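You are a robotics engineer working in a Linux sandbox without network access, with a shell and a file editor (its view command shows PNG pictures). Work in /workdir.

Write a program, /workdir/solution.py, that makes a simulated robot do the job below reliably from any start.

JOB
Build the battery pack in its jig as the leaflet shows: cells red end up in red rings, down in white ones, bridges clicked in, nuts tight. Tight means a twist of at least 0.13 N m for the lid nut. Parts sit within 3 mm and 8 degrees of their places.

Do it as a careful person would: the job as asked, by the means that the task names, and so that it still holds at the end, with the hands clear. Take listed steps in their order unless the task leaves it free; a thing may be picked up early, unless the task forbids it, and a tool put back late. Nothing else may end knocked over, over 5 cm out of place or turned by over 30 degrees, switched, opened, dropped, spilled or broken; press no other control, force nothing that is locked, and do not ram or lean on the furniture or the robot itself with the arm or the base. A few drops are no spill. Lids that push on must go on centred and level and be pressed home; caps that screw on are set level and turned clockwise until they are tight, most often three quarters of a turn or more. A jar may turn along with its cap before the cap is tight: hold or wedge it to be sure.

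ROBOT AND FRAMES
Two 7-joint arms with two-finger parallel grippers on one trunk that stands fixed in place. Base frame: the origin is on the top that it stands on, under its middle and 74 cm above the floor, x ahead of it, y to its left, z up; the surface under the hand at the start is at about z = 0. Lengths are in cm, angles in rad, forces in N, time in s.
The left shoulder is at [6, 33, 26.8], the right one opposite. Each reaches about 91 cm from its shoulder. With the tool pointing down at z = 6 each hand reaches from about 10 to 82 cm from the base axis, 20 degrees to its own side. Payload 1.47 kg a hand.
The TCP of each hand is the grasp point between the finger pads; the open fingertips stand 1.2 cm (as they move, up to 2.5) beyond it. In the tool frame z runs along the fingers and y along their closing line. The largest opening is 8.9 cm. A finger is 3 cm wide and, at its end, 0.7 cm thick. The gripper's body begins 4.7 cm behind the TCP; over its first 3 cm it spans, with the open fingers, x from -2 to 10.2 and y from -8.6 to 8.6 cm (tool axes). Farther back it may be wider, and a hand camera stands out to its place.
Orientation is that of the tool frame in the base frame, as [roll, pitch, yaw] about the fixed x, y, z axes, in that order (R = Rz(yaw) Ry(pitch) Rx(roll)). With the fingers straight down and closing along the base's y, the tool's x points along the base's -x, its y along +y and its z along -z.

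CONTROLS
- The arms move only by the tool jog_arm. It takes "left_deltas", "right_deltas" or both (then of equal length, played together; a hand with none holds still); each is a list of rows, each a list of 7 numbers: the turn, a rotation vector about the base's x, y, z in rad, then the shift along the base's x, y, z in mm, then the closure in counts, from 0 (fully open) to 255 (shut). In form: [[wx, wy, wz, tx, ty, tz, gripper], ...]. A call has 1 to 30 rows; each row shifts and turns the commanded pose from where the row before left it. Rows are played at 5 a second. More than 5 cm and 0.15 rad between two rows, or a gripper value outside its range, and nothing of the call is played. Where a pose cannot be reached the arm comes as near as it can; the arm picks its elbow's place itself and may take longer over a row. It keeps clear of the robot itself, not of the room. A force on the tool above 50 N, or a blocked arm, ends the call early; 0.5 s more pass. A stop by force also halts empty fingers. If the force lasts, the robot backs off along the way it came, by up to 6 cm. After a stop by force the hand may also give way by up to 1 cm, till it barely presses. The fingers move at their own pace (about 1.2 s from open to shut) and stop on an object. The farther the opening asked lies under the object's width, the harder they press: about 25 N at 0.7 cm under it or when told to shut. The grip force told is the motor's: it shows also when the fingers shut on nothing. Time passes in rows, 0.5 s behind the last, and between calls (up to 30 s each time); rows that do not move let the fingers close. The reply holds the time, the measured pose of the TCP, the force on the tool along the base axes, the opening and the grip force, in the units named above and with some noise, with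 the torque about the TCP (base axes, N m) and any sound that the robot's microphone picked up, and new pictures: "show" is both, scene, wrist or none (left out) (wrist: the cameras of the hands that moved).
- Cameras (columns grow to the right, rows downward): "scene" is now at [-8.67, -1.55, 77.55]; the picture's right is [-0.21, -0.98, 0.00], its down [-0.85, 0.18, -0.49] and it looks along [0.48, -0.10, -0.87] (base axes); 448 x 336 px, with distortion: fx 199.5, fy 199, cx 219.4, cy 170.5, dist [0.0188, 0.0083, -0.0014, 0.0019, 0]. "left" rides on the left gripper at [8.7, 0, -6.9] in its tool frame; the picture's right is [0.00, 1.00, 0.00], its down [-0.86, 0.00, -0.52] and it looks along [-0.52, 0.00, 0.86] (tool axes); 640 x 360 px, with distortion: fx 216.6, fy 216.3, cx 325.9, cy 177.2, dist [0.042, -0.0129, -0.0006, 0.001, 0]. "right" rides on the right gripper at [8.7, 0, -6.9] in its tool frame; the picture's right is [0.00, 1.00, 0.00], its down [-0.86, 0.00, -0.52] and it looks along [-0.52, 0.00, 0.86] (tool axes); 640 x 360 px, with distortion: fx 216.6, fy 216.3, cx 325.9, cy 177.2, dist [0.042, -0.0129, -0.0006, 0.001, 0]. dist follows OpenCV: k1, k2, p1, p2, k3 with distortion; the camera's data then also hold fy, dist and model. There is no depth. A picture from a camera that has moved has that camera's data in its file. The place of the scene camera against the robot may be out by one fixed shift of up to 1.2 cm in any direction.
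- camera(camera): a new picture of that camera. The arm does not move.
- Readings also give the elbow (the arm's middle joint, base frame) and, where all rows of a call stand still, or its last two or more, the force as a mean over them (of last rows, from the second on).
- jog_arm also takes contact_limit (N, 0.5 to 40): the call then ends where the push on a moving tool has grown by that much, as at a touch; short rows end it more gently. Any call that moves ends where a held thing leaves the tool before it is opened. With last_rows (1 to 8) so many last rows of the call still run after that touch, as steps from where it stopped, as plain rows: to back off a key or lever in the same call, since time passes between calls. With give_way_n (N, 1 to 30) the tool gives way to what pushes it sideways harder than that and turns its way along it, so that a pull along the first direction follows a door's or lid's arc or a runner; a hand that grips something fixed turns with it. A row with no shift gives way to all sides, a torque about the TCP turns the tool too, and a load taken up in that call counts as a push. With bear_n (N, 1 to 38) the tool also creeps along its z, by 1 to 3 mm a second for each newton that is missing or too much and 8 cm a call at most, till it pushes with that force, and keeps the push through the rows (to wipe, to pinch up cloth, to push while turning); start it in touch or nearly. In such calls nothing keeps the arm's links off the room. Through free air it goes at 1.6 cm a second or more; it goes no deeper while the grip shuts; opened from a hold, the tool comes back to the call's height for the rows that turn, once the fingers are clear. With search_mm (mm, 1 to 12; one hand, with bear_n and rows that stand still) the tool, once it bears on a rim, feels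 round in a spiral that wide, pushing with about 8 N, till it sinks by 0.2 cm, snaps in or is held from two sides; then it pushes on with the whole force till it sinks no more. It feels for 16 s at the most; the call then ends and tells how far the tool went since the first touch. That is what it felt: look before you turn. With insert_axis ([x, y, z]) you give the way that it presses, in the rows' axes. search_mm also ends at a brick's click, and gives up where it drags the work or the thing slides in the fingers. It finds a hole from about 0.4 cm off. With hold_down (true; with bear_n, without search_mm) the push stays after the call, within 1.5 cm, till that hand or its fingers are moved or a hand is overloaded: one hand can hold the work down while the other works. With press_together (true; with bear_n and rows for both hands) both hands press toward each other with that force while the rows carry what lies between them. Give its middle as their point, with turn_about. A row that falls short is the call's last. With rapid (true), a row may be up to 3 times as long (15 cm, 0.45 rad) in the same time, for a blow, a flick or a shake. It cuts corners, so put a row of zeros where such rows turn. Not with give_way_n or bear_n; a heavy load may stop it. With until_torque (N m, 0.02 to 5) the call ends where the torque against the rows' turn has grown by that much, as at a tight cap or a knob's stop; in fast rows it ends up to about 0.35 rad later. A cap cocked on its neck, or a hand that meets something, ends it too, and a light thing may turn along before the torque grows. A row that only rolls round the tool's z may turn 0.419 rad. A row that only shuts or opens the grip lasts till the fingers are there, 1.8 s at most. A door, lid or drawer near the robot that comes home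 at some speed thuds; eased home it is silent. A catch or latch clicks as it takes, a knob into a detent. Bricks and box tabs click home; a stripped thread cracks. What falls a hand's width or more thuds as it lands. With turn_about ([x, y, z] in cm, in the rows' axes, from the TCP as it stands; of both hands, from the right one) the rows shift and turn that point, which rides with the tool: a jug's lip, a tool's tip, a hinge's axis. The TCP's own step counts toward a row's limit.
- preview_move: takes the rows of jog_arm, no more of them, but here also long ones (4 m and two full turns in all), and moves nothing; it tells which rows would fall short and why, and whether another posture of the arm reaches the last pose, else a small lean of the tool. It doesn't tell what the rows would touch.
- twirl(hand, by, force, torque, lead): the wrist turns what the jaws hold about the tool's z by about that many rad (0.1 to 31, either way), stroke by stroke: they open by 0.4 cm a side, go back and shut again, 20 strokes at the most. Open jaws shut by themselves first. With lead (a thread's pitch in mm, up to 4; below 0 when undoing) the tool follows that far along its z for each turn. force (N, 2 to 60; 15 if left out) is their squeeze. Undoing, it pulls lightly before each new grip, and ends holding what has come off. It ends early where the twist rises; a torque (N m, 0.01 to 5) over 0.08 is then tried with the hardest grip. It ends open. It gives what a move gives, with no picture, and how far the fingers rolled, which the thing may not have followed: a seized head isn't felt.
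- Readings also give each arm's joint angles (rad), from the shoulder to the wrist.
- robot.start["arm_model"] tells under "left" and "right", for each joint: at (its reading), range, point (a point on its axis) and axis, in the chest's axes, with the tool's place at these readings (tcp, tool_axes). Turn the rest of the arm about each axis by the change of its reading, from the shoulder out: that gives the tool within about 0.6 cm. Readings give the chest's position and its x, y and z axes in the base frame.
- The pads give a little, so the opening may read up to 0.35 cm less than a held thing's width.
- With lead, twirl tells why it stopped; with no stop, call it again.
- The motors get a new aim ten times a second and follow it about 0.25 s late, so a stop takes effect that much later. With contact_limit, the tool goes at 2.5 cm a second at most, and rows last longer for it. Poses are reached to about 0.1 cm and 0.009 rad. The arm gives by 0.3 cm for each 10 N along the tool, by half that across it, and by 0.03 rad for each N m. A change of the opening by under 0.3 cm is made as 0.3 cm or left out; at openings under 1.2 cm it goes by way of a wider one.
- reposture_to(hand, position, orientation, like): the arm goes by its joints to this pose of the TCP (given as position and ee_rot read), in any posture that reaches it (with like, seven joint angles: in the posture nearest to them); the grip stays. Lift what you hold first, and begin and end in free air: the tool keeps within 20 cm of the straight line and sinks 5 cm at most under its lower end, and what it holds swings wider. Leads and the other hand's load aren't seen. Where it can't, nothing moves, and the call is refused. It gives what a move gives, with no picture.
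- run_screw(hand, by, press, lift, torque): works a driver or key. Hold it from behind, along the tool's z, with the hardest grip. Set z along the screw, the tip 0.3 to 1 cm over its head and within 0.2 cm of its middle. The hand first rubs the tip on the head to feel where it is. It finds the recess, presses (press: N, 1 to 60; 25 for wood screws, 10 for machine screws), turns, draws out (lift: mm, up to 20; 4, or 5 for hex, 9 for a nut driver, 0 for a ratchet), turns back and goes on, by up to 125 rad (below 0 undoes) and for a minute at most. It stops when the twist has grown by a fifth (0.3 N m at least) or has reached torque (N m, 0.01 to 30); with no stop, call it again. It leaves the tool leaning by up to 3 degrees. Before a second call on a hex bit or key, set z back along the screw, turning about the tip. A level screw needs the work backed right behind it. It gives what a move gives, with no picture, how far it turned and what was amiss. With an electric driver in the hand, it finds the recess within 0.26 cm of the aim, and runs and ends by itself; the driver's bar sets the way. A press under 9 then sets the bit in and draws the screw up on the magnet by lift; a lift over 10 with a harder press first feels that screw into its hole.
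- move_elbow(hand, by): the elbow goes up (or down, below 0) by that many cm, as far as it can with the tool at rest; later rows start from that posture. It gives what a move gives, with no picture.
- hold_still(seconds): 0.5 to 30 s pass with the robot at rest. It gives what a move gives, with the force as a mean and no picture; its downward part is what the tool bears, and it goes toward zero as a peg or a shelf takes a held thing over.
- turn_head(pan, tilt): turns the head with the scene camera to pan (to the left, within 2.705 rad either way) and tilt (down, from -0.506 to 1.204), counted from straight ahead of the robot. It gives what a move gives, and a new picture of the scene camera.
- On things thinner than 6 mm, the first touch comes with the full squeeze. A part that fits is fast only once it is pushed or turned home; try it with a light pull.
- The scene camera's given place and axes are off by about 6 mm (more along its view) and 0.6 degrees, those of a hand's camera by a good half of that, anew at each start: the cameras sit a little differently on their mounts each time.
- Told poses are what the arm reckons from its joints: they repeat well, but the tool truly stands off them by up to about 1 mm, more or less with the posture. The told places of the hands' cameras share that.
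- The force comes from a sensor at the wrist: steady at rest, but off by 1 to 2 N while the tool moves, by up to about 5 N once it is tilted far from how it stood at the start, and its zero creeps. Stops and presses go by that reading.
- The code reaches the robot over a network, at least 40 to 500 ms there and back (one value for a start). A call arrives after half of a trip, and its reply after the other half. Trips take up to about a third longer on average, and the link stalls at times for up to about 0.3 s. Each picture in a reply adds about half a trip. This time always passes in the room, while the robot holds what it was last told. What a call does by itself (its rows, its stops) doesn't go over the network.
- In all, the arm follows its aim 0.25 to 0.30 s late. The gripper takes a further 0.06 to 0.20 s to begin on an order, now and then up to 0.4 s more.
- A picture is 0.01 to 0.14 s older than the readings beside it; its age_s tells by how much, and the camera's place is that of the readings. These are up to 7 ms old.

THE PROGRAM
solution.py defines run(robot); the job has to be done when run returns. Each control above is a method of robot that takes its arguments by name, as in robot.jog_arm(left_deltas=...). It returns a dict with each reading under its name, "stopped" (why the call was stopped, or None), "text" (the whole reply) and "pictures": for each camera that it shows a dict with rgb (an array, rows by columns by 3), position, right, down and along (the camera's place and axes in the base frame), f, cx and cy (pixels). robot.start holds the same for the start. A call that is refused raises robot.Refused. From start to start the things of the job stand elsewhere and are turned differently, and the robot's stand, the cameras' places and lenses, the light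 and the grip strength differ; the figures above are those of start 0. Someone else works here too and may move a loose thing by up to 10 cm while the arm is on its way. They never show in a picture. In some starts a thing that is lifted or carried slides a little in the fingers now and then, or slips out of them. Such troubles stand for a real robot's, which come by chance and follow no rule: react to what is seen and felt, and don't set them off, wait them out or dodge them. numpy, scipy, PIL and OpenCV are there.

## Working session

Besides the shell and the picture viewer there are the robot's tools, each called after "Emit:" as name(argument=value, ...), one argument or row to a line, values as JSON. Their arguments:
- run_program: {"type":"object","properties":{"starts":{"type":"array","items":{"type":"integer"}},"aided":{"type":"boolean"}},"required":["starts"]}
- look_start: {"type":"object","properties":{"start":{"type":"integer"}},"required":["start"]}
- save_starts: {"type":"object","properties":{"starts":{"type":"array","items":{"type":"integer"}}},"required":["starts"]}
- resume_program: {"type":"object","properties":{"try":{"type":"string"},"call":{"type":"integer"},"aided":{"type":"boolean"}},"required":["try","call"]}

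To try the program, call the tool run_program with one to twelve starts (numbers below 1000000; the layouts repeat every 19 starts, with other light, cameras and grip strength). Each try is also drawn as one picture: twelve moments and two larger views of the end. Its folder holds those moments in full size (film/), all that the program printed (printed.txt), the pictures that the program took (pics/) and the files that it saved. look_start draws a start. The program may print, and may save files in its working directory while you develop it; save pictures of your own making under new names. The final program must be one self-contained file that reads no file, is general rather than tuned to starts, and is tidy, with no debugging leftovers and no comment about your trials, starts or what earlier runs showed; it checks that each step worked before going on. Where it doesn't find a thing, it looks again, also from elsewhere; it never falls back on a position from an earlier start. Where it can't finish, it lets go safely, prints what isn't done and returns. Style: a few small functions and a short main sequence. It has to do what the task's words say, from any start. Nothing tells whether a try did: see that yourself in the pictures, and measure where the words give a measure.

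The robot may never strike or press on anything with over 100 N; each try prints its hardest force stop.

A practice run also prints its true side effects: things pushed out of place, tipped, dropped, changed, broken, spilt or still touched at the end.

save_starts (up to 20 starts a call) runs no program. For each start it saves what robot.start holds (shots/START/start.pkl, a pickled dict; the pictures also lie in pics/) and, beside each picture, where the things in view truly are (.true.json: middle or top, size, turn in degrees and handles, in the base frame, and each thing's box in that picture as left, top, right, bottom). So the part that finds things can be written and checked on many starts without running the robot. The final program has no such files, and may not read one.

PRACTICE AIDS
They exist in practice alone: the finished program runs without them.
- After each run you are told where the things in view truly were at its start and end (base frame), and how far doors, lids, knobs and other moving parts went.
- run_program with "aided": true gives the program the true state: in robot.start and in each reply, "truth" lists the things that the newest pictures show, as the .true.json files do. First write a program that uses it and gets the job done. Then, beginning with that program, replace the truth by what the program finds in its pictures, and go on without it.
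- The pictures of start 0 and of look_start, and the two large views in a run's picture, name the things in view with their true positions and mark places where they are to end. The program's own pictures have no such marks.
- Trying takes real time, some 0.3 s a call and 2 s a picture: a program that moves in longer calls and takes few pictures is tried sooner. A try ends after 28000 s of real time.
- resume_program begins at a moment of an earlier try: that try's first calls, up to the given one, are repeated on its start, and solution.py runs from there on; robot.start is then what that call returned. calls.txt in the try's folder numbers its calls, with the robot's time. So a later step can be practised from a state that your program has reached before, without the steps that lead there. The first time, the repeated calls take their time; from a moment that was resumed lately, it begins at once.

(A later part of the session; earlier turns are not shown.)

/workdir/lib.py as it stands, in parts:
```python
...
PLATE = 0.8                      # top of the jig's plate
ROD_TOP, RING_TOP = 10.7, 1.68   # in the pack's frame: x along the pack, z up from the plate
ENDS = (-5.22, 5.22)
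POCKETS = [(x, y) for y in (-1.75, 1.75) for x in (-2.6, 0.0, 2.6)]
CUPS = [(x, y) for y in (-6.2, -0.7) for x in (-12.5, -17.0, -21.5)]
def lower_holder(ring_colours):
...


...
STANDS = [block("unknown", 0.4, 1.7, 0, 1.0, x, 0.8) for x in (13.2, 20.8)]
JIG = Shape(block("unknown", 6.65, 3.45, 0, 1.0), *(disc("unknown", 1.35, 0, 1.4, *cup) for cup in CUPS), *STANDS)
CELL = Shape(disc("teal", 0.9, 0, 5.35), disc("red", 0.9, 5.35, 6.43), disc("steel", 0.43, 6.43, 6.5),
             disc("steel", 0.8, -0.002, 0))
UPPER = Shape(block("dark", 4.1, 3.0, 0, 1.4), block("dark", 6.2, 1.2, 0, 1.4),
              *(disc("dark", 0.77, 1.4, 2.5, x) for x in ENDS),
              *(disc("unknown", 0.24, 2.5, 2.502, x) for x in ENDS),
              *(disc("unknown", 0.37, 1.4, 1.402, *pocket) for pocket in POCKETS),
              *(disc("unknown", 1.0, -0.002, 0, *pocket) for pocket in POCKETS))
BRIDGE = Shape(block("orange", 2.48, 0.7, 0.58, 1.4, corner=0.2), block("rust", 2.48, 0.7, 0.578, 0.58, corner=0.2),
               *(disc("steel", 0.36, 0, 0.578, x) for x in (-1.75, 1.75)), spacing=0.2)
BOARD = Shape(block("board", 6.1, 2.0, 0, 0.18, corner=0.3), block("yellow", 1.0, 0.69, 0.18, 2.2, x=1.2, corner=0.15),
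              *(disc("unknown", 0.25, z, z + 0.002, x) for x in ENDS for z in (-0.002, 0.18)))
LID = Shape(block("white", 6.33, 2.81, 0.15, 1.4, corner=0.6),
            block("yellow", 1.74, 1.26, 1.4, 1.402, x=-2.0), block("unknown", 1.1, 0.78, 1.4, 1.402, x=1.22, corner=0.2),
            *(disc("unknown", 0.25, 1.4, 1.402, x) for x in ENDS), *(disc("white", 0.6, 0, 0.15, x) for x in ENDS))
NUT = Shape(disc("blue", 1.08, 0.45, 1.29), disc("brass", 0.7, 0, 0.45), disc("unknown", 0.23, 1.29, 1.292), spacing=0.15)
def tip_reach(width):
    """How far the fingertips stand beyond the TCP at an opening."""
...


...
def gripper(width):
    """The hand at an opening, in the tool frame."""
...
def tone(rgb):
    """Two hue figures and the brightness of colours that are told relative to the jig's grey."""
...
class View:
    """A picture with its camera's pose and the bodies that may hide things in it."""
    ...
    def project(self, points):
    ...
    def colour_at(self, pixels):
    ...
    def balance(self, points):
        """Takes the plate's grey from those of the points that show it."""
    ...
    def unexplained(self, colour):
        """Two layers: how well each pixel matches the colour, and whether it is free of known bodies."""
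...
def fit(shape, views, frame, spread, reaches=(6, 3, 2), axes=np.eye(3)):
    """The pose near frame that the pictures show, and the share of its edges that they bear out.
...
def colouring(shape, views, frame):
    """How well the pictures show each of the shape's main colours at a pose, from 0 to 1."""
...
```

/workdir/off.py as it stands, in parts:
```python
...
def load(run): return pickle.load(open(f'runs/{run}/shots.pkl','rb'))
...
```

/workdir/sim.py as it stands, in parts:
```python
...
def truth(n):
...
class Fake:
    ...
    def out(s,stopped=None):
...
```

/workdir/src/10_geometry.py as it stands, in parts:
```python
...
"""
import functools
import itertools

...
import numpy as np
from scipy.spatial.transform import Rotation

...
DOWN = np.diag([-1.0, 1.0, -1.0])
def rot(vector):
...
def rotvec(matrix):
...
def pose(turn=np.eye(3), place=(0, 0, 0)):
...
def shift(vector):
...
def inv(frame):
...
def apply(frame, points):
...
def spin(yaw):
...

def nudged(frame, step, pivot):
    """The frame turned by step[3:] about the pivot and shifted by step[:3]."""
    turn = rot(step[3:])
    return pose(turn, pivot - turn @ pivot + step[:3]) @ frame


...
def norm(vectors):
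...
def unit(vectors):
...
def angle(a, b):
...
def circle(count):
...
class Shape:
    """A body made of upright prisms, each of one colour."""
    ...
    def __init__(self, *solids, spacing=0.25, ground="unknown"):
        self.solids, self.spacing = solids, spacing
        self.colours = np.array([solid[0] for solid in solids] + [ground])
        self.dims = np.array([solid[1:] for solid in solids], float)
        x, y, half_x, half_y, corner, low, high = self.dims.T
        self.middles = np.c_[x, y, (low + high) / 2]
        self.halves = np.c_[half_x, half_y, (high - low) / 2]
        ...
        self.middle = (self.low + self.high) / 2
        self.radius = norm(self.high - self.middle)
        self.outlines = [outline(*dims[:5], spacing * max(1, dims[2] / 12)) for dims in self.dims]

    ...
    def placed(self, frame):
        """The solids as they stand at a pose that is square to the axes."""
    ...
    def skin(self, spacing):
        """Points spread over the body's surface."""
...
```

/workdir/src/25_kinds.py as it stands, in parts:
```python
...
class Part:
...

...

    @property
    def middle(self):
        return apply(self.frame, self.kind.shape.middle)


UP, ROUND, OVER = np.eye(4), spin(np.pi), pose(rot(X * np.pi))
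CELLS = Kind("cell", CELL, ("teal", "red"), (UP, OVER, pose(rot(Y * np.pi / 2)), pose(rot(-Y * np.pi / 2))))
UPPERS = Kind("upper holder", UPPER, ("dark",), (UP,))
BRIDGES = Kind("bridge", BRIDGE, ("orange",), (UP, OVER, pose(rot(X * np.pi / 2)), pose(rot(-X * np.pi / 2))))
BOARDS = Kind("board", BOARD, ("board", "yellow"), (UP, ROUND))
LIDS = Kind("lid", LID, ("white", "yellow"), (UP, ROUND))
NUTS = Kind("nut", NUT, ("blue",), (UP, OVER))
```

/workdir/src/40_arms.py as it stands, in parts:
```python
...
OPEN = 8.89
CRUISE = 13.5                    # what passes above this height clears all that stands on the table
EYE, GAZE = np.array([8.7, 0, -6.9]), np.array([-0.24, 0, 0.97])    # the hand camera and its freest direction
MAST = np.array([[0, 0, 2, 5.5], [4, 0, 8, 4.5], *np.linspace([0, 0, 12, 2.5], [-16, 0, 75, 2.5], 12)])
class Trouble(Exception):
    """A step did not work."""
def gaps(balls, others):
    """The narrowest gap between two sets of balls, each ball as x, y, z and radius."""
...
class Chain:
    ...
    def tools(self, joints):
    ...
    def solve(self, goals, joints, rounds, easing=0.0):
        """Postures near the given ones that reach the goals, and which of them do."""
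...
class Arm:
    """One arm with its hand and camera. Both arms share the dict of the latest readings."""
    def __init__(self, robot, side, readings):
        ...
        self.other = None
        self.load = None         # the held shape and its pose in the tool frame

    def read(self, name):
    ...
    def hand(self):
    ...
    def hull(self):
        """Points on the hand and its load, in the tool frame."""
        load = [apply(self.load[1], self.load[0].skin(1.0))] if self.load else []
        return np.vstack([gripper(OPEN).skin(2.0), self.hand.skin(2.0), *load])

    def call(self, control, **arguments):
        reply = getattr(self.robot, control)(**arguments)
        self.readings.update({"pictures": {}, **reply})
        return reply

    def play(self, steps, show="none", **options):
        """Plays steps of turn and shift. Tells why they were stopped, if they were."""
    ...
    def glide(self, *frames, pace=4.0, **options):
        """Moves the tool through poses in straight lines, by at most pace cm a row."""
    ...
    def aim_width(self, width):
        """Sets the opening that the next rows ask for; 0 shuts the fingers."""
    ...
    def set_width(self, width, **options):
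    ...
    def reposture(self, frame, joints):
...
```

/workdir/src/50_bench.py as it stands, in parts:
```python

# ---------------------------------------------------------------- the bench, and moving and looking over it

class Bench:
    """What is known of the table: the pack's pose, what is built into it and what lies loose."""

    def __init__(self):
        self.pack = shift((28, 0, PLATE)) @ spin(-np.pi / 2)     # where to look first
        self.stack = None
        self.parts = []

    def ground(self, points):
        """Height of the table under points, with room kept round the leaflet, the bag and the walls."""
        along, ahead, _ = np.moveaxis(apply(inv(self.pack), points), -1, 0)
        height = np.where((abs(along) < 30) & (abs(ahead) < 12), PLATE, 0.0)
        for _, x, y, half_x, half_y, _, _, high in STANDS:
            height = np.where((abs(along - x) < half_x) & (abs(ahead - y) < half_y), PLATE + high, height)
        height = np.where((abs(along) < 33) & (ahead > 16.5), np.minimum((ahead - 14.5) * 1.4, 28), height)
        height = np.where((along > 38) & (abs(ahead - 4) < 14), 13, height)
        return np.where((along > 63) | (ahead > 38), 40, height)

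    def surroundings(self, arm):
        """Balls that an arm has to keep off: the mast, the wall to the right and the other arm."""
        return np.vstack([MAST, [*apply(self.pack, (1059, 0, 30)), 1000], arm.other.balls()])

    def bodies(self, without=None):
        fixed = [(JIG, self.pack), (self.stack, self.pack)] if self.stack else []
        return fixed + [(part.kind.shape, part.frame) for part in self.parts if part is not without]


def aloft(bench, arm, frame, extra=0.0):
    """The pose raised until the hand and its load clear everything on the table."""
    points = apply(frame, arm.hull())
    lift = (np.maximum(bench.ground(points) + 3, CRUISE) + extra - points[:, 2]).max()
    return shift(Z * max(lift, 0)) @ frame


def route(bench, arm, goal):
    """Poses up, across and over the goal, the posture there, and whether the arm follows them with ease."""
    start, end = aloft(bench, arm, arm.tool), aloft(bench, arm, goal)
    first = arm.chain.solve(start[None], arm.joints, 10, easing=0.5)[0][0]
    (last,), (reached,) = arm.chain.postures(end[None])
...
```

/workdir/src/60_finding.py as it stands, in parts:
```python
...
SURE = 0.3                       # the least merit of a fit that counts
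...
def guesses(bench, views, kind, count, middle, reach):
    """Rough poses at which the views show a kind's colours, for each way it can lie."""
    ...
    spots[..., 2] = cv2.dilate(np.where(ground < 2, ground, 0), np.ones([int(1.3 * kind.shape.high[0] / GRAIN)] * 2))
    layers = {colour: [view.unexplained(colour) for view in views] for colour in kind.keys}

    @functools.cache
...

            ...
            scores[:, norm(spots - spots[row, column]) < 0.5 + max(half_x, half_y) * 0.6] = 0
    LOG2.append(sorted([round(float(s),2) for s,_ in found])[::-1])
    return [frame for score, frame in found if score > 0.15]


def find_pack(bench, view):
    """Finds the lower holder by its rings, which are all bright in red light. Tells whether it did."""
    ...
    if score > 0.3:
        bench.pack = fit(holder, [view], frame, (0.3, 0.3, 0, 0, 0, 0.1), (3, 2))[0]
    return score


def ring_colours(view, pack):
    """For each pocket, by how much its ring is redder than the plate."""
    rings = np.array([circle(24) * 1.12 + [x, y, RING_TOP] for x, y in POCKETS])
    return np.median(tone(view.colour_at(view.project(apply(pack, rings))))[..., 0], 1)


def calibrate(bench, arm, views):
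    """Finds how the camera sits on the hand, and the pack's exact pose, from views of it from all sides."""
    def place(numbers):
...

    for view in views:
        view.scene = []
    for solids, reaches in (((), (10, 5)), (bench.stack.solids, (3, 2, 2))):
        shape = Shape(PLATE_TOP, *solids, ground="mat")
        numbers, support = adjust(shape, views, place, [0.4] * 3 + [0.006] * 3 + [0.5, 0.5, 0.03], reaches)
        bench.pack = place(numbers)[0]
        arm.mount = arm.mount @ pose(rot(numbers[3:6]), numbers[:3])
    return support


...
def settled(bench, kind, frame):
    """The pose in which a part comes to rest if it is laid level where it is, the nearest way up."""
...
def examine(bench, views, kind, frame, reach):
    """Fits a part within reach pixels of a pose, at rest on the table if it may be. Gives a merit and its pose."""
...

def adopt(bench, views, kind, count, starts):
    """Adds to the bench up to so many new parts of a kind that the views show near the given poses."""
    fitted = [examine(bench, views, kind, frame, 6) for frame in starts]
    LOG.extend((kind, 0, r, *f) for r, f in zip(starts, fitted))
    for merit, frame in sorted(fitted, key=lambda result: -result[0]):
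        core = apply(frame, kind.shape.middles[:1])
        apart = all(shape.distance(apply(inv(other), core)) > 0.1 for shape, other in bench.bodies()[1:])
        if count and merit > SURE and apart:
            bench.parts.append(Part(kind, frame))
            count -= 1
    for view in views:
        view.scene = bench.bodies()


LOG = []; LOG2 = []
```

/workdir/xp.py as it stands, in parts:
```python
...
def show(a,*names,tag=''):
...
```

```bash
cd /workdir
python3 - <<'E'
p='src/10_geometry.py'; s=open(p).read()
s=s.replace("import functools\n","import collections\nimport functools\n")
s=s.replace('''def nudged(''','''def raised(frame, height):
    return shift(Z * height) @ frame


def offset(a, b):
    """How far two poses lie apart, and by what angle."""
    return norm((a - b)[:3, 3]), norm(rotvec(a[:3, :3] @ b[:3, :3].T))


def nudged(''')
s=s.replace('''        self.radius = norm(''','''        self.corners = np.vstack([self.middles + self.halves * signs for signs in itertools.product((-1, 1), repeat=3)])
        self.radius = norm(''')
open(p,'w').write(s)
open('src/25_kinds.py','w').write('''

# ---------------------------------------------------------------- the sorts of parts, and how they can be held

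UP, ROUND, OVER = np.eye(4), spin(np.pi), pose(rot(X * np.pi))
SPINS = [spin(step * np.pi / 12) for step in range(24)]
SLIDES = (0, -0.9, 0.9)

Grasp = collections.namedtuple("Grasp", "cost frame width")


def pinches(width, centre, depths, steps, slides=SLIDES, yaws=(0,), cost=0.0, end=UP):
    """Grasps across a width of a part, leaning from its top by up to so many steps of 15 degrees."""
    tilts = np.arange(-steps, steps + 1) * np.pi / 12
    return [Grasp(cost + abs(tilt) + 1.2 * abs(slide) + 3 * (1 - depth / depths[0]),
                  end @ shift(centre) @ spin(yaw) @ pose(DOWN @ rot(Y * tilt))
                  @ shift([slide, 0, depth - tip_reach(width)]), width)
            for yaw, tilt, slide, depth in itertools.product(yaws, tilts, slides, depths)]


class Kind:
    """A sort of part.

    keys: the colours that give it away; rests: the ways it can lie; turns: the turns that leave it the same;
    rim: how far above its seat it may catch.
    """

    def __init__(self, name, count, shape, keys, rests, turns, rim, grasps):
        self.name, self.count, self.shape, self.keys, self.rim = name, count, shape, keys, rim
        self.rests = [raised(rest, -apply(rest, shape.corners)[:, 2].min()) for rest in rests]
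        self.turns = np.array(turns)
        self.grasps = sorted(grasps, key=lambda grasp: grasp.cost)


class Part:
    """A loose part and where it was last seen."""

    def __init__(self, kind, frame):
        self.kind, self.frame = kind, frame

    @property
    def middle(self):
        return apply(self.frame, self.kind.shape.middle)


CELLS = Kind("cell", 6, CELL, ("teal", "red"), (UP, OVER, pose(rot(Y * np.pi / 2)), pose(rot(-Y * np.pi / 2))),
             SPINS, 1.3, [grasp for end in (UP, raised(OVER, 6.5))
                          for grasp in pinches(1.8, (0, 0, 5.2), (1.3, 0.5), 6, end=end)])
UPPERS = Kind("upper holder", 1, UPPER, ("dark",), (UP,), (UP, ROUND), 4.8,
              pinches(6.05, (0, 0, 0.8), (0.55, 0.3), 2))
BRIDGES = Kind("bridge", 3, BRIDGE, ("orange",), (UP, OVER, pose(rot(X * np.pi / 2)), pose(rot(-X * np.pi / 2))),
               (UP, ROUND), 0.5, pinches(1.4, (0, 0, 1), (0.32, 0.1), 12)
               + pinches(4.96, (0, 0, 1), (0.32, 0.1), 12, yaws=(np.pi / 2,), cost=2))
BOARDS = Kind("board", 1, BOARD, ("board", "yellow"), (UP, ROUND), (UP,), 2.3,
              pinches(1.4, (1.2, 0, 1.4), (0.8, 0.4), 3, yaws=(0, np.pi))
              + pinches(2.0, (1.2, 0, 1.4), (0.8, 0.4), 3, yaws=(-np.pi / 2, np.pi / 2), cost=2))
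LIDS = Kind("lid", 1, LID, ("white", "yellow"), (UP, ROUND), (UP,), 2.1,
            pinches(5.6, (0, 0, 0.8), (0.55, 0.3), 2, yaws=(0, np.pi)))
NUTS = Kind("nut", 2, NUT, ("blue",), (UP, OVER), SPINS, 0.7, pinches(2.2, (0, 0, 0.87), (0.5, 0.25), 5))
KINDS = (UPPERS, LIDS, BOARDS, CELLS, BRIDGES, NUTS)
''')

p='src/40_arms.py'; s=open(p).read()
s=s.replace("        self.load = None         # the held shape and its pose in the tool frame","        self.load = None         # the held part, with its pose in the tool frame\n        self.parked = False\n        self.heard = \"\"")
s=s.replace('''    @property
    def rest(self):
        """A tool pose out of the other arm's way."""
        swing = (1.0 if self.outward > 0 else -0.25) * self.chain.axes[0, 2]
        joints = np.array([[swing, -0.3, 0, 1.85, 0, 1.6, np.clip(self.joints[0, 6], -2, 2)]])
        return self.chain.tools(joints)[0]

    def balls(self):
        return self.chain.balls(self.joints)[0]
''','''    @property
    def held(self):
        """The pose of the part in the hand."""
        return self.tool @ self.load.frame

    @property
    def rest(self):
        """A posture out of the other arm's way."""
        swing = (1.0 if self.outward > 0 else -0.25) * self.chain.axes[0, 2]
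        return np.array([[swing, -0.3, 0, 1.85, 0, 1.6, np.clip(self.joints[0, 6], -2, 2)]])
''')
s=s.replace("load = [apply(self.load[1], self.load[0].skin(1.0))] if self.load else []\n        return np.vstack([gripper(OPEN).skin(2.0), self.hand.skin(2.0), *load])","load = [apply(self.load.frame, self.load.kind.shape.corners)] if self.load else []\n        return np.vstack([gripper(OPEN).corners, gripper(1.0).corners, *load])")
s=s.replace('''        self.readings.update({"pictures": {}, **reply})
''','''        self.readings.update({"pictures": {}, **reply})
        self.heard += "".join(line for line in reply["text"].splitlines() if line.startswith("heard"))
        self.parked = False
''')
open(p,'w').write(s)

open('src/50_bench.py','w').write('''

# ---------------------------------------------------------------- the bench, and moving and looking over it

class Bench:
    """The arms and what is known of the table: the jig, the pack with what is built into it, and what lies loose."""

    def __init__(self, robot):
        readings = dict(robot.start)
        self.arms = left, right = [Arm(robot, side, readings) for side in ("left", "right")]
        left.other, right.other = right, left
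        self.jig = self.pack = shift((28, 0, PLATE)) @ spin(-np.pi / 2)     # where to look first
        self.stack = None
        self.built, self.parts = [], []

    def ground(self, points):
        """Height of the table under points, with room kept round the leaflet, the bag and the walls."""
        along, ahead, _ = np.moveaxis(apply(inv(self.jig), points), -1, 0)
        height = np.where((abs(along) < 30) & (abs(ahead) < 12), PLATE, 0.0)
        for _, x, y, half_x, half_y, _, _, high in STANDS:
            height = np.where((abs(along - x) < half_x) & (abs(ahead - y) < half_y), PLATE + high, height)
        height = np.where((abs(along) < 33) & (ahead > 16.5), np.minimum((ahead - 14.5) * 1.4, 28), height)
        height = np.where((along > 38) & (abs(ahead - 4) < 14), 13, height)
        return np.where((along > 63) | (ahead > 38), 40, height)

    def surroundings(self, arm, others=None):
        """Balls that an arm has to keep off: the mast, the wall to the right and the other arm, as in a posture."""
        balls = arm.other.chain.balls(arm.other.joints if others is None else others)[0]
        return np.vstack([MAST, [*apply(self.jig, (1059, 0, 30)), 1000], balls])

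    def bodies(self, without=None):
        fixed = [(JIG, self.jig), (self.stack, self.pack)] if self.stack else []
        return fixed + [(part.kind.shape, part.frame) for part in self.parts if part is not without]

    def obstacles(self, without=None):
        return np.vstack([apply(frame, shape.skin(0.3)) for shape, frame in self.bodies(without)])

    def loose(self, kind):
        return [part for part in self.parts if part.kind is kind]

    def missing(self, kind):
        return kind.count - self.built.count(kind) - len(self.loose(kind))


def check(stopped):
    if stopped:
        raise Trouble(stopped)


def aloft(bench, arm, frame, extra=0.0):
    """The pose raised until the hand and its load clear everything on the table."""
    points = apply(frame, arm.hull())
    return raised(frame, max((np.maximum(bench.ground(points) + 3, CRUISE) + extra - points[:, 2]).max(), 0))


def route(bench, arm, goal):
    """Poses up, across and over the goal, the posture there, and whether the arm follows them with ease."""
    start, end = aloft(bench, arm, arm.tool), aloft(bench, arm, goal)
    first = arm.chain.solve(start[None], arm.joints, 10, easing=0.5)[0][0]
    (last,), (reached,) = arm.chain.postures(end[None])
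    if not reached:
        raise Trouble("a pose is out of reach")
    between = arm.chain.tools(np.linspace(first, last, int(abs(last - first).max() / 0.28) + 2))[1:-1]
    frames = [start, *(aloft(bench, arm, frame) for frame in between), end]
    postures = [arm.joints]
    for frame in (*frames, goal):
        postures.append(arm.chain.solve(frame[None], postures[-1], 4)[0])
    others = bench.surroundings(arm)
    strains = arm.chain.strain(np.vstack(postures[2:]), others)
    best = arm.chain.strain(arm.chain.postures(goal[None])[0], others)[0]
    return frames, last, np.isfinite(strains).all() and strains[-1] < best + 2


def travel(bench, arm, goal, **options):
    """Takes the tool up, over everything and down to the goal."""
    frames, posture, easy = route(bench, arm, goal)
    if not easy:
        check(arm.glide(aloft(bench, arm, frames[0], 5)))
        check(arm.reposture(aloft(bench, arm, frames[-1], 5), posture))
        frames = frames[-1:]
    check(arm.glide(frames[0], *frames, frames[-1], goal, **options))
    distance, turn = offset(arm.tool, goal)
    if distance > 0.7 or turn > 0.07:
        raise Trouble("the arm fell short of a pose")


def park(bench, arm):
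    if not arm.parked:
        travel(bench, arm, arm.chain.tools(arm.rest)[0])
        arm.parked = True


def strains(bench, arm, tools):
    """How awkward it is for the arm to reach each tool pose with the other one parked, and the wrist's angles."""
    joints, reached = arm.chain.postures(tools)
    return np.where(reached, arm.chain.strain(joints, bench.surroundings(arm, arm.other.rest)), np.inf), joints[:, 6]


def vantage(bench, arm, target, distance, yaw):
    """The cost of an easy tool pose that views the target from about that distance and side, and the pose."""
    choices = list(itertools.product((0, -0.4, 0.4, -0.8, 0.8, -1.6, 1.6), (0.15, -0.1, 0.4, -0.35, 0.6)))
    frames = []
    for swing, tilt in choices:
        turn = rot(Z * (yaw + swing)) @ DOWN @ rot(Y * tilt)
        frames.append(aloft(bench, arm, pose(turn, target - turn @ (EYE + distance * GAZE))))
    costs = strains(bench, arm, np.array(frames))[0] + abs(np.array(choices) - [0, 0.15]) @ [4, 4]
    return costs.min(), frames[costs.argmin()]


def picture(bench, arm):
    """The view of the arm's camera, from the last reply if that has one."""
    pictures = arm.readings["pictures"]
    if arm.side not in pictures:
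        pictures = arm.call("camera", camera=arm.side)["pictures"]
    view = View(pictures[arm.side], arm.mount, arm.grey)
    view.hand = [(arm.hand, arm.tool)]
    view.scene = bench.bodies()
    view.balance(apply(bench.jig, np.mgrid[-29:30, -11:12, 0:1].reshape(3, -1).T))
    arm.grey = view.grey
    return view


def look(bench, arms, target, distance, yaw):
    """A view of the target by whichever of the arms gets one more easily."""
    (cost, frame), arm = min(((vantage(bench, arm, target, distance, yaw), arm) for arm in arms),
                             key=lambda choice: choice[0][0] + 3 * choice[1].parked)
    if np.isinf(cost):
        raise Trouble("there is no view of a place")
    park(bench, arm.other)
    arm.aim_width(OPEN)
    travel(bench, arm, frame, show="wrist")
    return picture(bench, arm)
''')

p='src/60_finding.py'; s=open(p).read()
s=s.replace('''    LOG2.append(sorted([round(float(s),2) for s,_ in found])[::-1])
''','').replace('''    LOG.extend((kind, 0, r, *f) for r, f in zip(starts, fitted))
''','').replace('''

LOG = []; LOG2 = []
''','')
s=s.replace('''        bench.pack = fit(holder, [view], frame, (0.3, 0.3, 0, 0, 0, 0.1), (3, 2))[0]
    return score''','''        bench.jig = bench.pack = fit(holder, [view], frame, (0.3, 0.3, 0, 0, 0, 0.1), (3, 2))[0]
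    return score > 0.3''')
s=s.replace('''def ring_colours(view, pack):
    """For each pocket, by how much its ring is redder than the plate."""
    rings = np.array([circle(24) * 1.12 + [x, y, RING_TOP] for x, y in POCKETS])
    return np.median(tone(view.colour_at(view.project(apply(pack, rings))))[..., 0], 1)
''','''def ring_colours(views, pack):
    """The colour of each pocket's ring."""
    rings = apply(pack, [circle(24) * 1.12 + [x, y, RING_TOP] for x, y in POCKETS])
    redness = np.median([tone(view.colour_at(view.project(rings)))[..., 0] for view in views], (0, 2))
    return ["red" if value > 0.27 else "white" for value in redness]
''')
s=s.replace('''        bench.pack = place(numbers)[0]
        arm.mount = arm.mount @ pose(rot(numbers[3:6]), numbers[:3])
    return support
''','''        bench.jig = bench.pack = place(numbers)[0]
        arm.mount = arm.mount @ pose(rot(numbers[3:6]), numbers[:3])
    return support > 0.5
''').replace("from views of it from all sides.\"\"\"","from views all round. Tells if it did.\"\"\"")
s=s.replace('''    fitted = [examine(bench, views, kind, frame, 6) for frame in starts]
''','''    for view in views:
        view.scene = bench.bodies()
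    fitted = [examine(bench, views, kind, frame, 6) for frame in starts]
''').replace('''def adopt(bench, views, kind, count, starts):
    """Adds to the bench up to so many new parts of a kind that the views show near the given poses."""''','''def adopt(bench, views, kind, starts):
    """Adds to the bench the missing parts of a kind that the views show near the given poses."""''').replace('''        if count and merit > SURE and apart:
            bench.parts.append(Part(kind, frame))
            count -= 1
    for view in views:
        view.scene = bench.bodies()
''','''        if bench.missing(kind) and merit > SURE and apart:
            bench.parts.append(Part(kind, frame))
''')
s=s.replace('''    layers = {colour: [view.unexplained(colour) for view in views] for colour in kind.keys}
''','''    layers = {colour: [view.unexplained(colour) for view in views] for colour in kind.keys}
''')
s+='''

def spot(bench, views):
    """Adds to the bench all the missing parts that the views show."""
    if bench.missing(CELLS):
        adopt(bench, views, CELLS, [bench.jig @ shift([*cup, 0]) @ rest for cup in CUPS for rest in CELLS.rests[:2]])
    for kind in KINDS:
        if bench.missing(kind):
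            for view in views:
                view.scene = bench.bodies()
            count = bench.missing(kind) + (kind is NUTS)
            adopt(bench, views, kind, guesses(bench, views, kind, count, apply(bench.jig, (0, -9, 0)), (28, 50)))


def search(bench, kinds, first=()):
    """Looks at the given places and then all over the table, until no part of these kinds is missing."""
    places = [(-20, -14, np.pi), (-26, 3, 0), (0, -20, np.pi), (0, 7, 0), (26, 3, 0), (20, -14, np.pi), (-42, -6, 0)]
    tour = [(place, 30, yaw) for place in first for yaw in (0, np.pi)]
    views = []
    for target, distance, yaw in tour + [(apply(bench.jig, (x, y, 0)), 30, yaw) for x, y, yaw in places]:
        if any(map(bench.missing, kinds)):
            try:
                views.append(look(bench, bench.arms, target, distance, yaw))
            except Trouble:
                continue
            spot(bench, views[-3:])


def survey(bench):
    """Finds the pack, calibrates both hand cameras on it and finds the parts. Gives the rings' colours."""
    for step in ((0, 0, 0), (-14, 0, 0), (14, 0, 0), (0, 10, 0)):
        view = look(bench, bench.arms[1:], apply(bench.jig, step), 40, 0)
        if find_pack(bench, view):
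            break
    else:
        raise Trouble("the lower holder was not found")
    bench.stack, views = lower_holder(ring_colours([view], bench.pack)), []
    for arm in bench.arms[::-1]:
        side = arm.outward
        for distance in (27, 33):
            own = [look(bench, [arm], apply(bench.jig, (side * x, y, 0)), distance, side * yaw)
                   for x, y, yaw in ((-8, 0, 0), (-2, -7, np.pi / 2), (-8, -2, np.pi))]
            if calibrate(bench, arm, own):
                break
        views += own
    colours = ring_colours(views, bench.pack)
    bench.stack = lower_holder(colours)
    spot(bench, views)
    search(bench, KINDS)
    return colours
'''
open(p,'w').write(s)

open('src/70_planning.py','w').write('''

# ---------------------------------------------------------------- choosing grasps

WIDE, NARROW = 1.1, 0.5          # by how much the fingers open round a part to take it, and to let it go

Move = collections.namedtuple("Move", "cost arm part turn grasp goal")


def crowding(bench, tool, width, play, obstacles):
    """The cost of how near the hand comes to the table and the obstacles: inf where it would touch."""
    tips = np.mgrid[-1.5:1.6:0.5, -1:2:2, 1:2].reshape(3, -1).T * [1, (width + play) / 2 + 0.7, tip_reach(width)]
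    points = apply(tool, np.vstack([gripper(width).corners, tips]))
    room = (points[:, 2] - bench.ground(points)).min()
    if room > 0.12:
        near = apply(inv(tool), obstacles)
        room = min(room, gripper(round(width + play, 1)).distance(near[(near[:, 2] < 3.5) & (norm(near[:, :2]) < 12)]))
    return 3 * np.exp(-room / 0.3) if room > 0.12 else np.inf


def leaning(tools):
    """The cost of each tool pose's lean from straight down."""
    return np.where(tools[:, 2, 2] < -0.25, 4 * (1 + tools[:, 2, 2]), np.inf)


def efforts(bench, arms, tools, width, play, obstacles):
    """For each arm and tool pose, the cost of getting there and the wrist's angle."""
    costs, wrists = np.tile(leaning(tools), (len(arms), 1)), np.zeros((len(arms), len(tools)))
    for index in np.flatnonzero(np.isfinite(costs[0])):
        costs[:, index] += crowding(bench, tools[index], width, play, obstacles)
    free = np.isfinite(costs[0])
    for row, arm in enumerate(arms if free.any() else ()):
        over = np.array([aloft(bench, arm, tool) for tool in tools[free]])
        strain, wrist = (found.reshape(2, -1) for found in strains(bench, arm, np.vstack([tools[free], over])))
        costs[row, free] += strain.mean(0)
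        wrists[row, free] = wrist[0]
    return costs, wrists


def plan(bench, parts, goals, grasps):
    """The easiest move that carries one of the parts to one of the goals by one of the grasps, or None."""
    moves = [Move(np.inf, *[None] * 5)]
    obstacles = {part: bench.obstacles(part) for part in parts}
    for grasp, part in itertools.product(grasps, parts):
        starts, ends = part.frame @ part.kind.turns @ grasp.frame, goals @ grasp.frame
        if grasp.cost + leaning(starts).min() + leaning(ends).min() >= moves[-1].cost - 1:
            continue
        takes, before = efforts(bench, bench.arms, starts, grasp.width, WIDE, obstacles[part])
        if np.isfinite(takes).any():
            puts, after = efforts(bench, bench.arms, ends, grasp.width, NARROW, obstacles[part])
            takes += [[arm.parked] + 0.15 * abs(wrists - arm.joints[0, 6]) for arm, wrists in zip(bench.arms, before)]
            costs = grasp.cost + takes[..., None] + puts[:, None] + 0.2 * abs(before[..., None] - after[:, None])
            side, turn, goal = np.unravel_index(costs.argmin(), costs.shape)
            if costs.min() < moves[-1].cost:
                moves.append(Move(costs.min(), bench.arms[side], part, part.kind.turns[turn], grasp, goals[goal]))
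    return moves[-1] if len(moves) > 1 else None


def berths(bench, kind, rest, without=None):
    """Poses, turned every way, at a few free and flat places where a part can be set down."""
    radius = norm(apply(rest, kind.shape.corners)[:, :2] - apply(rest, kind.shape.middle)[:2]).max()
    spots = apply(bench.jig, np.mgrid[-27:28:3, -18:10:1.5, 0:1].reshape(3, -1).T)
    heights = bench.ground(spots[:, None] + np.vstack([circle(24) * (radius + 0.6), circle(24) * radius / 2]))
    room = cKDTree(bench.obstacles(without)[:, :2]).query(spots[:, :2])[0]
    worth = np.minimum(room, radius + 7) - 0.12 * norm(spots[:, :2] - [30, 0]) - np.maximum(22 - spots[:, 0], 0)
    worth[(np.ptp(heights, axis=1) > 0) | (room < radius + 0.6)] = -np.inf
    found = []
    for _ in range(3):
        best = worth.argmax()
        place = [*spots[best, :2], heights[best, 0]]
        found += [shift(place) @ turn @ shift(apply(rest, kind.shape.middle) * [-1, -1, 0]) @ rest
                  for turn in SPINS[::2] if np.isfinite(worth[best])]
        worth[norm(spots - spots[best]) < 9] = -np.inf
    return np.array(found).reshape(-1, 4, 4)


def meeting(bench, giver, given, taken):
    """The cost and the pose of a part at which two hands can hold it in the air by these two grasps."""
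    across = unit(given[:3, 2] - taken[:3, 2])
    down = unit(np.cross(np.cross(across, given[:3, 2] + taken[:3, 2] - 0.01 * given[:3, 0]), across))
    basis = np.array([np.cross(across, down), across, down]) * [[giver.outward], [-giver.outward], [-1]]
    frames = np.array([pose(rot(Z * yaw) @ rot(Y * roll) @ basis, (ahead, 0, 27))
                       for yaw in (0, -0.4, 0.4) for roll in np.arange(-3, 3, 0.5) for ahead in (34, 44)])
    costs, postures = 0, []
    for arm, grasp in ((giver, given), (giver.other, taken)):
        joints, reached = arm.chain.postures(frames @ grasp)
        costs += np.where(reached, arm.chain.strain(joints, bench.surroundings(arm, arm.other.rest)), np.inf)
        postures.append(arm.chain.balls(joints))
    costs[np.minimum(gaps(postures[0][:, :18], postures[1]), gaps(postures[0], postures[1][:, :18])) < 1] = np.inf
    return costs.min(), frames[costs.argmin()]


def plan_handover(bench, part, rest):
    """A move that carries a part into the air, and the grasp by which the other hand can set it down so."""
    kind, obstacles, takes, plans = part.kind, bench.obstacles(part), [], []
    for grasp in kind.grasps:
        costs = efforts(bench, bench.arms, part.frame @ kind.turns @ grasp.frame, grasp.width, WIDE, obstacles)[0]
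        takes += [Move(grasp.cost + row.min(), arm, part, kind.turns[row.argmin()], grasp, None)
                  for arm, row in zip(bench.arms, costs) if np.isfinite(row.min())]
    upright = [grasp for grasp in kind.grasps if (rest @ grasp.frame)[2, 2] < -0.99 and grasp.cost < 2.5]
    pairs = itertools.product(takes, upright, kind.turns[::max(1, len(kind.turns) // 8)])
    for take, grasp, turn in sorted(pairs, key=lambda pair: pair[0].cost + pair[1].cost):
        between = inv(take.grasp.frame) @ turn @ grasp.frame
        points = apply(between, gripper(round(grasp.width + WIDE, 1)).skin(0.6))
        room = gripper(round(take.grasp.width + NARROW, 1)).distance(points)
        if room > 0.5 and len(plans) < 10:
            cost, frame = meeting(bench, take.arm, take.grasp.frame, turn @ grasp.frame)
            if np.isfinite(cost):
                plans.append((take._replace(cost=take.cost + grasp.cost + cost + 1 / room, goal=frame),
                              grasp._replace(frame=turn @ grasp.frame)))
    return min(plans, key=lambda choice: choice[0].cost, default=(None, None))
''')
p='src/10_geometry.py'; s=open(p).read()
s=s.replace("from scipy.spatial.transform","from scipy.spatial import cKDTree\nfrom scipy.spatial.transform")
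open(p,'w').write(s)
E
cat > src/80_handling.py <<'E'


# ---------------------------------------------------------------- taking and setting down

def backed(tool, distance=1.5):
    return tool @ shift(-Z * distance)


def aim(arm, goal):
    """Brings the tool to a pose nearby as exactly as the arm can."""
    for _ in range(3):
        distance, turn = offset(arm.tool, goal)
        if distance > 0.07 or turn > 0.01:
            check(arm.glide(goal))


def refresh(bench, arm, part):
    """Fits a part anew to the hand's picture. Tells whether it still lies about as was thought."""
    view, kind, old = picture(bench, arm), part.kind, part.frame
    view.scene = bench.bodies(part)
    merit, frame = examine(bench, [view], kind, old, 8)
    if merit < 0.7:
        others = [examine(bench, [view], kind, guess, 8) for guess in guesses(bench, [view], kind, 1, part.middle, (5, 5))]
        merit, frame = max([(merit + 0.08, frame), *others], key=lambda result: result[0])
    if merit < SURE + 0.08:
        bench.parts.remove(part)
        raise Trouble(f"a {kind.name} is not where it was")
    part.frame = frame
    distance, turn = offset(frame, old)
    return distance < 1.2 and turn < 0.2


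def grip(arm, kind, frame, width):
    """Shuts the fingers on a part at a pose and makes sure that they hold it."""
    check(arm.set_width(0))
    if abs(arm.width - width) > 0.4:
        arm.set_width(width + WIDE)
        raise Trouble(f"the fingers missed a {kind.name}")
    arm.load = Part(kind, inv(arm.tool) @ frame)


def take(bench, move):
    """Looks closely at the move's part and takes it. Tells whether it did; if not, the move needs a new plan."""
    arm, part, grasp = move.arm, move.part, move.grasp
    park(bench, arm.other)
    arm.aim_width(grasp.width + WIDE)
    travel(bench, arm, raised(backed(part.frame @ move.turn @ grasp.frame), 4.5), show="wrist")
    if not refresh(bench, arm, part):
        return False
    tool = part.frame @ move.turn @ grasp.frame
    if np.isinf(crowding(bench, raised(tool, 0.05), grasp.width, WIDE - 0.2, bench.obstacles(part))):
        return False
    aim(arm, raised(backed(tool), 4.5))
    stopped = arm.glide(backed(tool), tool, pace=0.5, contact_limit=6)
    bench.parts.remove(part)
    check(stopped)
    grip(arm, part.kind, part.frame @ move.turn, grasp.width)
    check(arm.glide(raised(arm.tool, 2), pace=0.7))
    return True


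def inspect(bench, arm):
    """Finds from the hand's picture how its part lies in the fingers. Gives the view."""
    view, kind = picture(bench, arm), arm.load.kind
    frame, support = fit(kind.shape, [view], arm.held, (0.07, 0.15, 0.5, 0.01, 0.03, 0.015), (12, 6, 3, 2), arm.tool[:3, :3])
    if arm.width < 0.6 or support < 0.3:
        raise Trouble(f"a {kind.name} is not in the hand as it was")
    arm.load.frame = inv(arm.tool) @ frame
    view.scene.append((kind.shape, frame))
    return view


def let_go(arm):
    """Opens the fingers a little and draws them off the part."""
    arm.load = None
    check(arm.set_width(arm.width + NARROW))
    check(arm.glide(backed(arm.tool), raised(backed(arm.tool), 5), pace=1.5, show="wrist"))


def set_down(bench, arm, rest):
    """Sets the held part down on a free place, lying that way."""
    kind, grasp = arm.load.kind, inv(arm.load.frame)
    goals = berths(bench, kind, rest)
    costs, wrists = efforts(bench, [arm], goals @ grasp, round(arm.width, 1), NARROW, bench.obstacles())
    costs += 0.2 * abs(wrists - arm.joints[0, 6])
    if np.isinf(costs.min(initial=np.inf)):
        raise Trouble(f"there is no place to set a {kind.name} down")
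    goal = goals[costs.argmin()]
    travel(bench, arm, raised(goal @ grasp, 2))
    arm.glide(raised(goal @ grasp, -0.6), pace=0.15, contact_limit=4)
    bench.parts.append(Part(kind, goal))
    let_go(arm)


def hand_over(bench, move, grasp):
    """Passes the part that the move's arm holds to the other hand."""
    giver, taker = move.arm, move.arm.other
    travel(bench, giver, move.goal @ move.grasp.frame, show="wrist")
    inspect(bench, giver)
    tool = giver.held @ grasp.frame
    taker.aim_width(grasp.width + WIDE)
    travel(bench, taker, backed(tool, 14))
    check(taker.glide(backed(tool, 3), pace=2))
    aim(taker, backed(tool, 3))
    check(taker.glide(tool, pace=0.4, contact_limit=6))
    grip(taker, giver.load.kind, giver.held, grasp.width)
    giver.load = None
    check(giver.set_width(giver.width + NARROW))
    check(giver.glide(backed(giver.tool, 14), pace=1.5))
    park(bench, giver)


def relay(bench, kind, rest):
    """Moves a part of the kind to where it lies free and the right way up."""
    parts = sorted(bench.loose(kind), key=lambda part: angle(part.frame[2, :3], rest[2, :3]))
    move = plan(bench, parts[:1], berths(bench, kind, rest, parts[0]), kind.grasps)
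    grasp = None
    if not move:
        move, grasp = plan_handover(bench, parts[0], rest)
    if not move:
        bench.parts.remove(parts[0])
        raise Trouble(f"there is no way to take a {kind.name}")
    if take(bench, move):
        if grasp:
            hand_over(bench, move, grasp)
        set_down(bench, move.arm.other if grasp else move.arm, rest)


def recover(bench):
    """After a trouble, sets down what a hand still holds and lifts both hands clear."""
    for arm in sorted(bench.arms, key=lambda arm: arm.load is not None):
        if arm.load and arm.width > 0.6:
            up = arm.held[2, :3]
            set_down(bench, arm, max(arm.load.kind.rests, key=lambda rest: rest[2, :3] @ up))
        arm.load = None
        if not arm.parked:
            check(arm.glide(backed(arm.tool), aloft(bench, arm, backed(arm.tool))))
E
cat > src/90_building.py <<'E'


# ---------------------------------------------------------------- building the pack

def line_up(bench, arm, seat):
    """Measures the held part and the pack from one picture, and brings the part right over its seat."""
    kind = arm.load.kind
    over = aloft(bench, arm, bench.pack @ seat @ inv(arm.load.frame))
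    aside = over[:3, 1] * np.sign(over[:3, 1] @ [-1, 0.1, 0]) * 7 * (kind.shape.radius > 5)
    travel(bench, arm, shift(aside) @ over, show="wrist")
    view = inspect(bench, arm)
    view.scene = view.scene[2:]
    pack, support = fit(bench.stack, [view], bench.pack, (0.2, 0.2, 0, 0, 0, 0.01), (5, 3, 2))
    if support > 0.4:
        bench.pack = pack
    tool = bench.pack @ seat @ inv(arm.load.frame)
    check(arm.glide(aloft(bench, arm, tool), raised(tool, kind.rim + 0.8)))
    aim(arm, raised(tool, kind.rim + 0.8))


def above_seat(bench, arm, seat):
    middle = arm.load.kind.shape.middle
    return (apply(arm.held, middle) - apply(bench.pack @ seat, middle))[2]


def lower(bench, arm, seat, force):
    """Lowers the held part until it touches. Gives its height over its seat."""
    stopped = arm.glide(raised(arm.tool, -above_seat(bench, arm, seat) - 0.5), pace=0.2, contact_limit=force)
    if stopped and "force on the tool changed" not in stopped:
        raise Trouble(stopped)
    return above_seat(bench, arm, seat)


def bear(arm, force, **options):
    stopped = arm.play([np.zeros(6)] * 6, bear_n=force, insert_axis=[0, 0, -1], **options)
    if arm.width < 0.6:
        raise Trouble(stopped)


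def slide_home(bench, arm, seat):
    """Lowers a part that needs no force into its seat, feeling for the way if it catches."""
    for _ in range(2):
        if lower(bench, arm, seat, 7) < 0.35:
            return True
        bear(arm, 9, search_mm=4)
    return above_seat(bench, arm, seat) < 0.35


def click_home(bench, arm, seat):
    """Presses a bridge in until it snaps."""
    arm.heard = ""
    lower(bench, arm, seat, 5)
    bear(arm, 20)
    if "snap" not in arm.heard:
        bear(arm, 20, search_mm=3)
    return "snap" in arm.heard


def screw_home(bench, arm, seat):
    """Sets a nut on its rod and turns it until it is tight."""
    if lower(bench, arm, seat, 3) > 0.5:
        bear(arm, 6, search_mm=3)
    start = arm.tool[2, 3]
    for _ in range(4):
        stopped = arm.call("twirl", hand=arm.side, by=31, lead=0.7, torque=0.17)["stopped"]
        if stopped:
            break
    arm.load = None
    if not stopped or "twist" not in stopped or start - arm.tool[2, 3] < 0.15:
        raise Trouble("a nut did not run down its rod")
    return True


def confirm(bench, arm, kind, seat):
    """Makes sure by a picture that a part sits in its seat, and counts it to the pack."""
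    view, place = picture(bench, arm), bench.pack @ seat
    frame, support = fit(kind.shape, [view], place, (0.15, 0.15, 0.15, 0.02, 0.02, 0.03), (5, 3, 2))
    if support * colouring(kind.shape, [view], frame) < SURE or offset(frame, place)[0] > 0.5:
        raise Trouble(f"a {kind.name} does not sit in its place")
    bench.stack = Shape(*bench.stack.solids, *kind.shape.placed(seat))
    bench.built.append(kind)


def attempt(bench, kind, seat):
    """Takes one step toward having a part of the kind in its seat. Tells whether it is there."""
    if not bench.loose(kind):
        search(bench, [kind], [arm.tool[:3, 3] * [1, 1, 0] for arm in bench.arms if not arm.parked])
    if not bench.loose(kind):
        raise Trouble(f"no {kind.name} was found")
    parts = [part for part in bench.loose(kind) if kind is not NUTS or part.frame[2, 2] > 0.998]
    grasps = [grasp for grasp in kind.grasps if grasp.cost < (0.1 if kind is NUTS else 3) and (seat @ grasp.frame)[2, 2] < -0.8]
    move = plan(bench, parts, bench.pack @ seat @ kind.turns, grasps)
    if not move:
        relay(bench, kind, kind.rests[int(seat[2, 2] < 0)])
        return False
    turned = inv(bench.pack) @ move.goal
    if not take(bench, move):
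        return False
    home = {BRIDGES: click_home, NUTS: screw_home}.get(kind, slide_home)
    for _ in range(3):
        line_up(bench, move.arm, turned)
        if home(bench, move.arm, turned):
            let_go(move.arm)
            confirm(bench, move.arm, kind, seat)
            return True
    raise Trouble(f"a {kind.name} did not go into its place")


def fit_part(bench, kind, seat):
    """Gets a part of the kind into its seat, in spite of troubles on the way."""
    for _ in range(8):
        try:
            if attempt(bench, kind, seat):
                return
        except Trouble as trouble:
            print(f"Trying again: {trouble}.")
            recover(bench)
    raise Trouble(f"a {kind.name} could not be fitted")


def seats(colours):
    """Each step of the leaflet: a kind of part and its seat in the pack's frame."""
    cells = [(CELLS, shift([*pocket, 0.4]) @ CELLS.rests[colour != "red"]) for pocket, colour in zip(POCKETS, colours)]
    bridges = [(BRIDGES, shift([x, 0, 6.9]) @ spin(np.pi / 2)) for x, _ in POCKETS[:3]]
    nuts = [(NUTS, shift([x, 0, 10])) for x in ENDS]
    return [*cells, (UPPERS, raised(UP, 5.9)), *bridges, (BOARDS, raised(UP, 8.4)), (LIDS, raised(UP, 8.6)), *nuts]


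def run(robot):
    bench = Bench(robot)
    try:
        for kind, seat in seats(survey(bench)):
            fit_part(bench, kind, seat)
        print("The pack is built.")
    except Trouble as trouble:
        left = [kind.name for kind in KINDS if bench.built.count(kind) < kind.count]
        print(f"Stopped because {trouble}. Not fitted: {', '.join(left)}.")
    for arm in sorted(bench.arms, key=lambda arm: arm.parked):
        park(bench, arm)
E
cat build.sh; ./build.sh; cat > t23.py <<'E'
"""offline planning test on the true layouts"""
from sim import *
import sys,time
KIND={'pack cell':CELLS,'upper cell hol':UPPERS,'contact bridge':BRIDGES,'protection boa':BOARDS,'pack lid':LIDS,'lid nut':NUTS}
def bench_of(n):
    b=Bench(Fake(n)); T=truth(n); L=[t for t in T if t[0].startswith('lower')][0][1]
    b.jig=b.pack=shift([*L[:2],.8])@spin(-np.pi/2); b.stack=lower_holder(['red','white']*3)
    for name,c,yaw,tl,_ in T:
        if name not in KIND: continue
        k=KIND[name]; r=UP if tl<60 else OVER if tl>120 else k.rests[2]
        f=shift(c)@spin(np.radians(yaw+90*(k is BRIDGES or (k is CELLS and tl==90))))@pose(r[:3,:3])@shift(-k.shape.middle)
        if k is NUTS and tl>20: f=shift(c)@pose(rot(Y*np.radians(tl)))@shift(-k.shape.middle)
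        else: f=settled(b,k,f)
        b.parts.append(Part(k,f))
    return b
def lean(T): return round(np.degrees(angle(T[:3,2],-Z)))
def desc(m): return f"{m.arm.side[0]}{m.cost:.1f}"+(f"/g{m.grasp.cost:.1f}" if m.grasp.cost else '')+(f"<{lean(m.part.frame@m.turn@m.grasp.frame)},{lean(m.goal@m.grasp.frame)}>" if lean(m.part.frame@m.turn@m.grasp.frame)+lean(m.goal@m.grasp.frame) else '')
def go(n):
    b=bench_of(n); out=[]; t0=time.time(); b.arms[1].parked=True
    for kind,seat in seats(['red','white']*3):
        for it in range(3):
            parts = [part for part in b.loose(kind) if kind is not NUTS or part.frame[2, 2] > 0.998]
            grasps = [grasp for grasp in kind.grasps if grasp.cost < (0.1 if kind is NUTS else 3) and (seat @ grasp.frame)[2, 2] < -0.8]
            m=plan(b,parts,b.pack@seat@kind.turns,grasps)
            if m:
                out.append(kind.name[:2]+':'+desc(m)); b.parts.remove(m.part); m.arm.parked=False; m.arm.other.parked=True; break
            rest=kind.rests[int(seat[2,2]<0)]; p=sorted(b.loose(kind), key=lambda part: angle(part.frame[2, :3], rest[2, :3]))[0]; B=berths(b,kind,rest,p); t1=time.time()
            m=plan(b,[p],B,kind.grasps)
            if m: out.append(f'[RELAY {kind.name} {p.middle.round()} {desc(m)} to {m.goal[:2,3].round()} {time.time()-t1:.0f}s]'); p.frame=m.goal; continue
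            m,g=plan_handover(b,p,rest)
            if m: out.append(f'[HANDOVER {kind.name} {p.middle.round()} {desc(m)} g{g.cost:.1f} {time.time()-t1:.0f}s]'); p.frame=B[0]; continue
            out.append(f'[NONE {kind.name} {p.middle.round()} {len(B)}]'); b.parts.remove(p); break
        b.stack=Shape(*b.stack.solids,*kind.shape.placed(seat))
    print(n,f'{time.time()-t0:.0f}s',*[o for o in out if len(sys.argv)>1 or not re.fullmatch(r'..:.[0-4]\.\d',o)],flush=True)
if __name__=='__main__':
    from multiprocessing import Pool
    Pool(2).map(go,[int(a) for a in sys.argv[1:]] or range(19),1)
E
OMP_NUM_THREADS=1 python3 t23.py 14 17
```

```text
#!/bin/bash
cd /workdir
cat src/[0-9]*.py > lib.py
if [ "$1" = dev ]; then cat lib.py src/dev.py > solution.py; elif [ "$1" = final ]; then cp lib.py solution.py; fi
python3 -m py_compile lib.py
14 10s ce:l0.9 ce:l0.7 ce:l0.8 ce:l0.7 ce:l1.9 ce:l1.9 up:l2.2 br:l2.7 br:l1.9 br:l4.6/g2.0 bo:l1.0 li:r3.5 nu:r1.9 nu:r2.3
17 20s ce:l0.5 ce:l0.7 ce:l0.7 ce:l0.5 ce:l2.3/g1.1 ce:l1.8 up:l2.2 br:l2.5 br:l2.2 [HANDOVER bridge [ 19. -30.   1.] l12.2/g8.0<15,86> g0.0 2s] br:l2.2 bo:l1.0 li:r3.1 nu:r2.2 [RELAY nut [40. -4.  1.] r4.3/g1.5 to [42.  6.] 7s] nu:r1.9
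```

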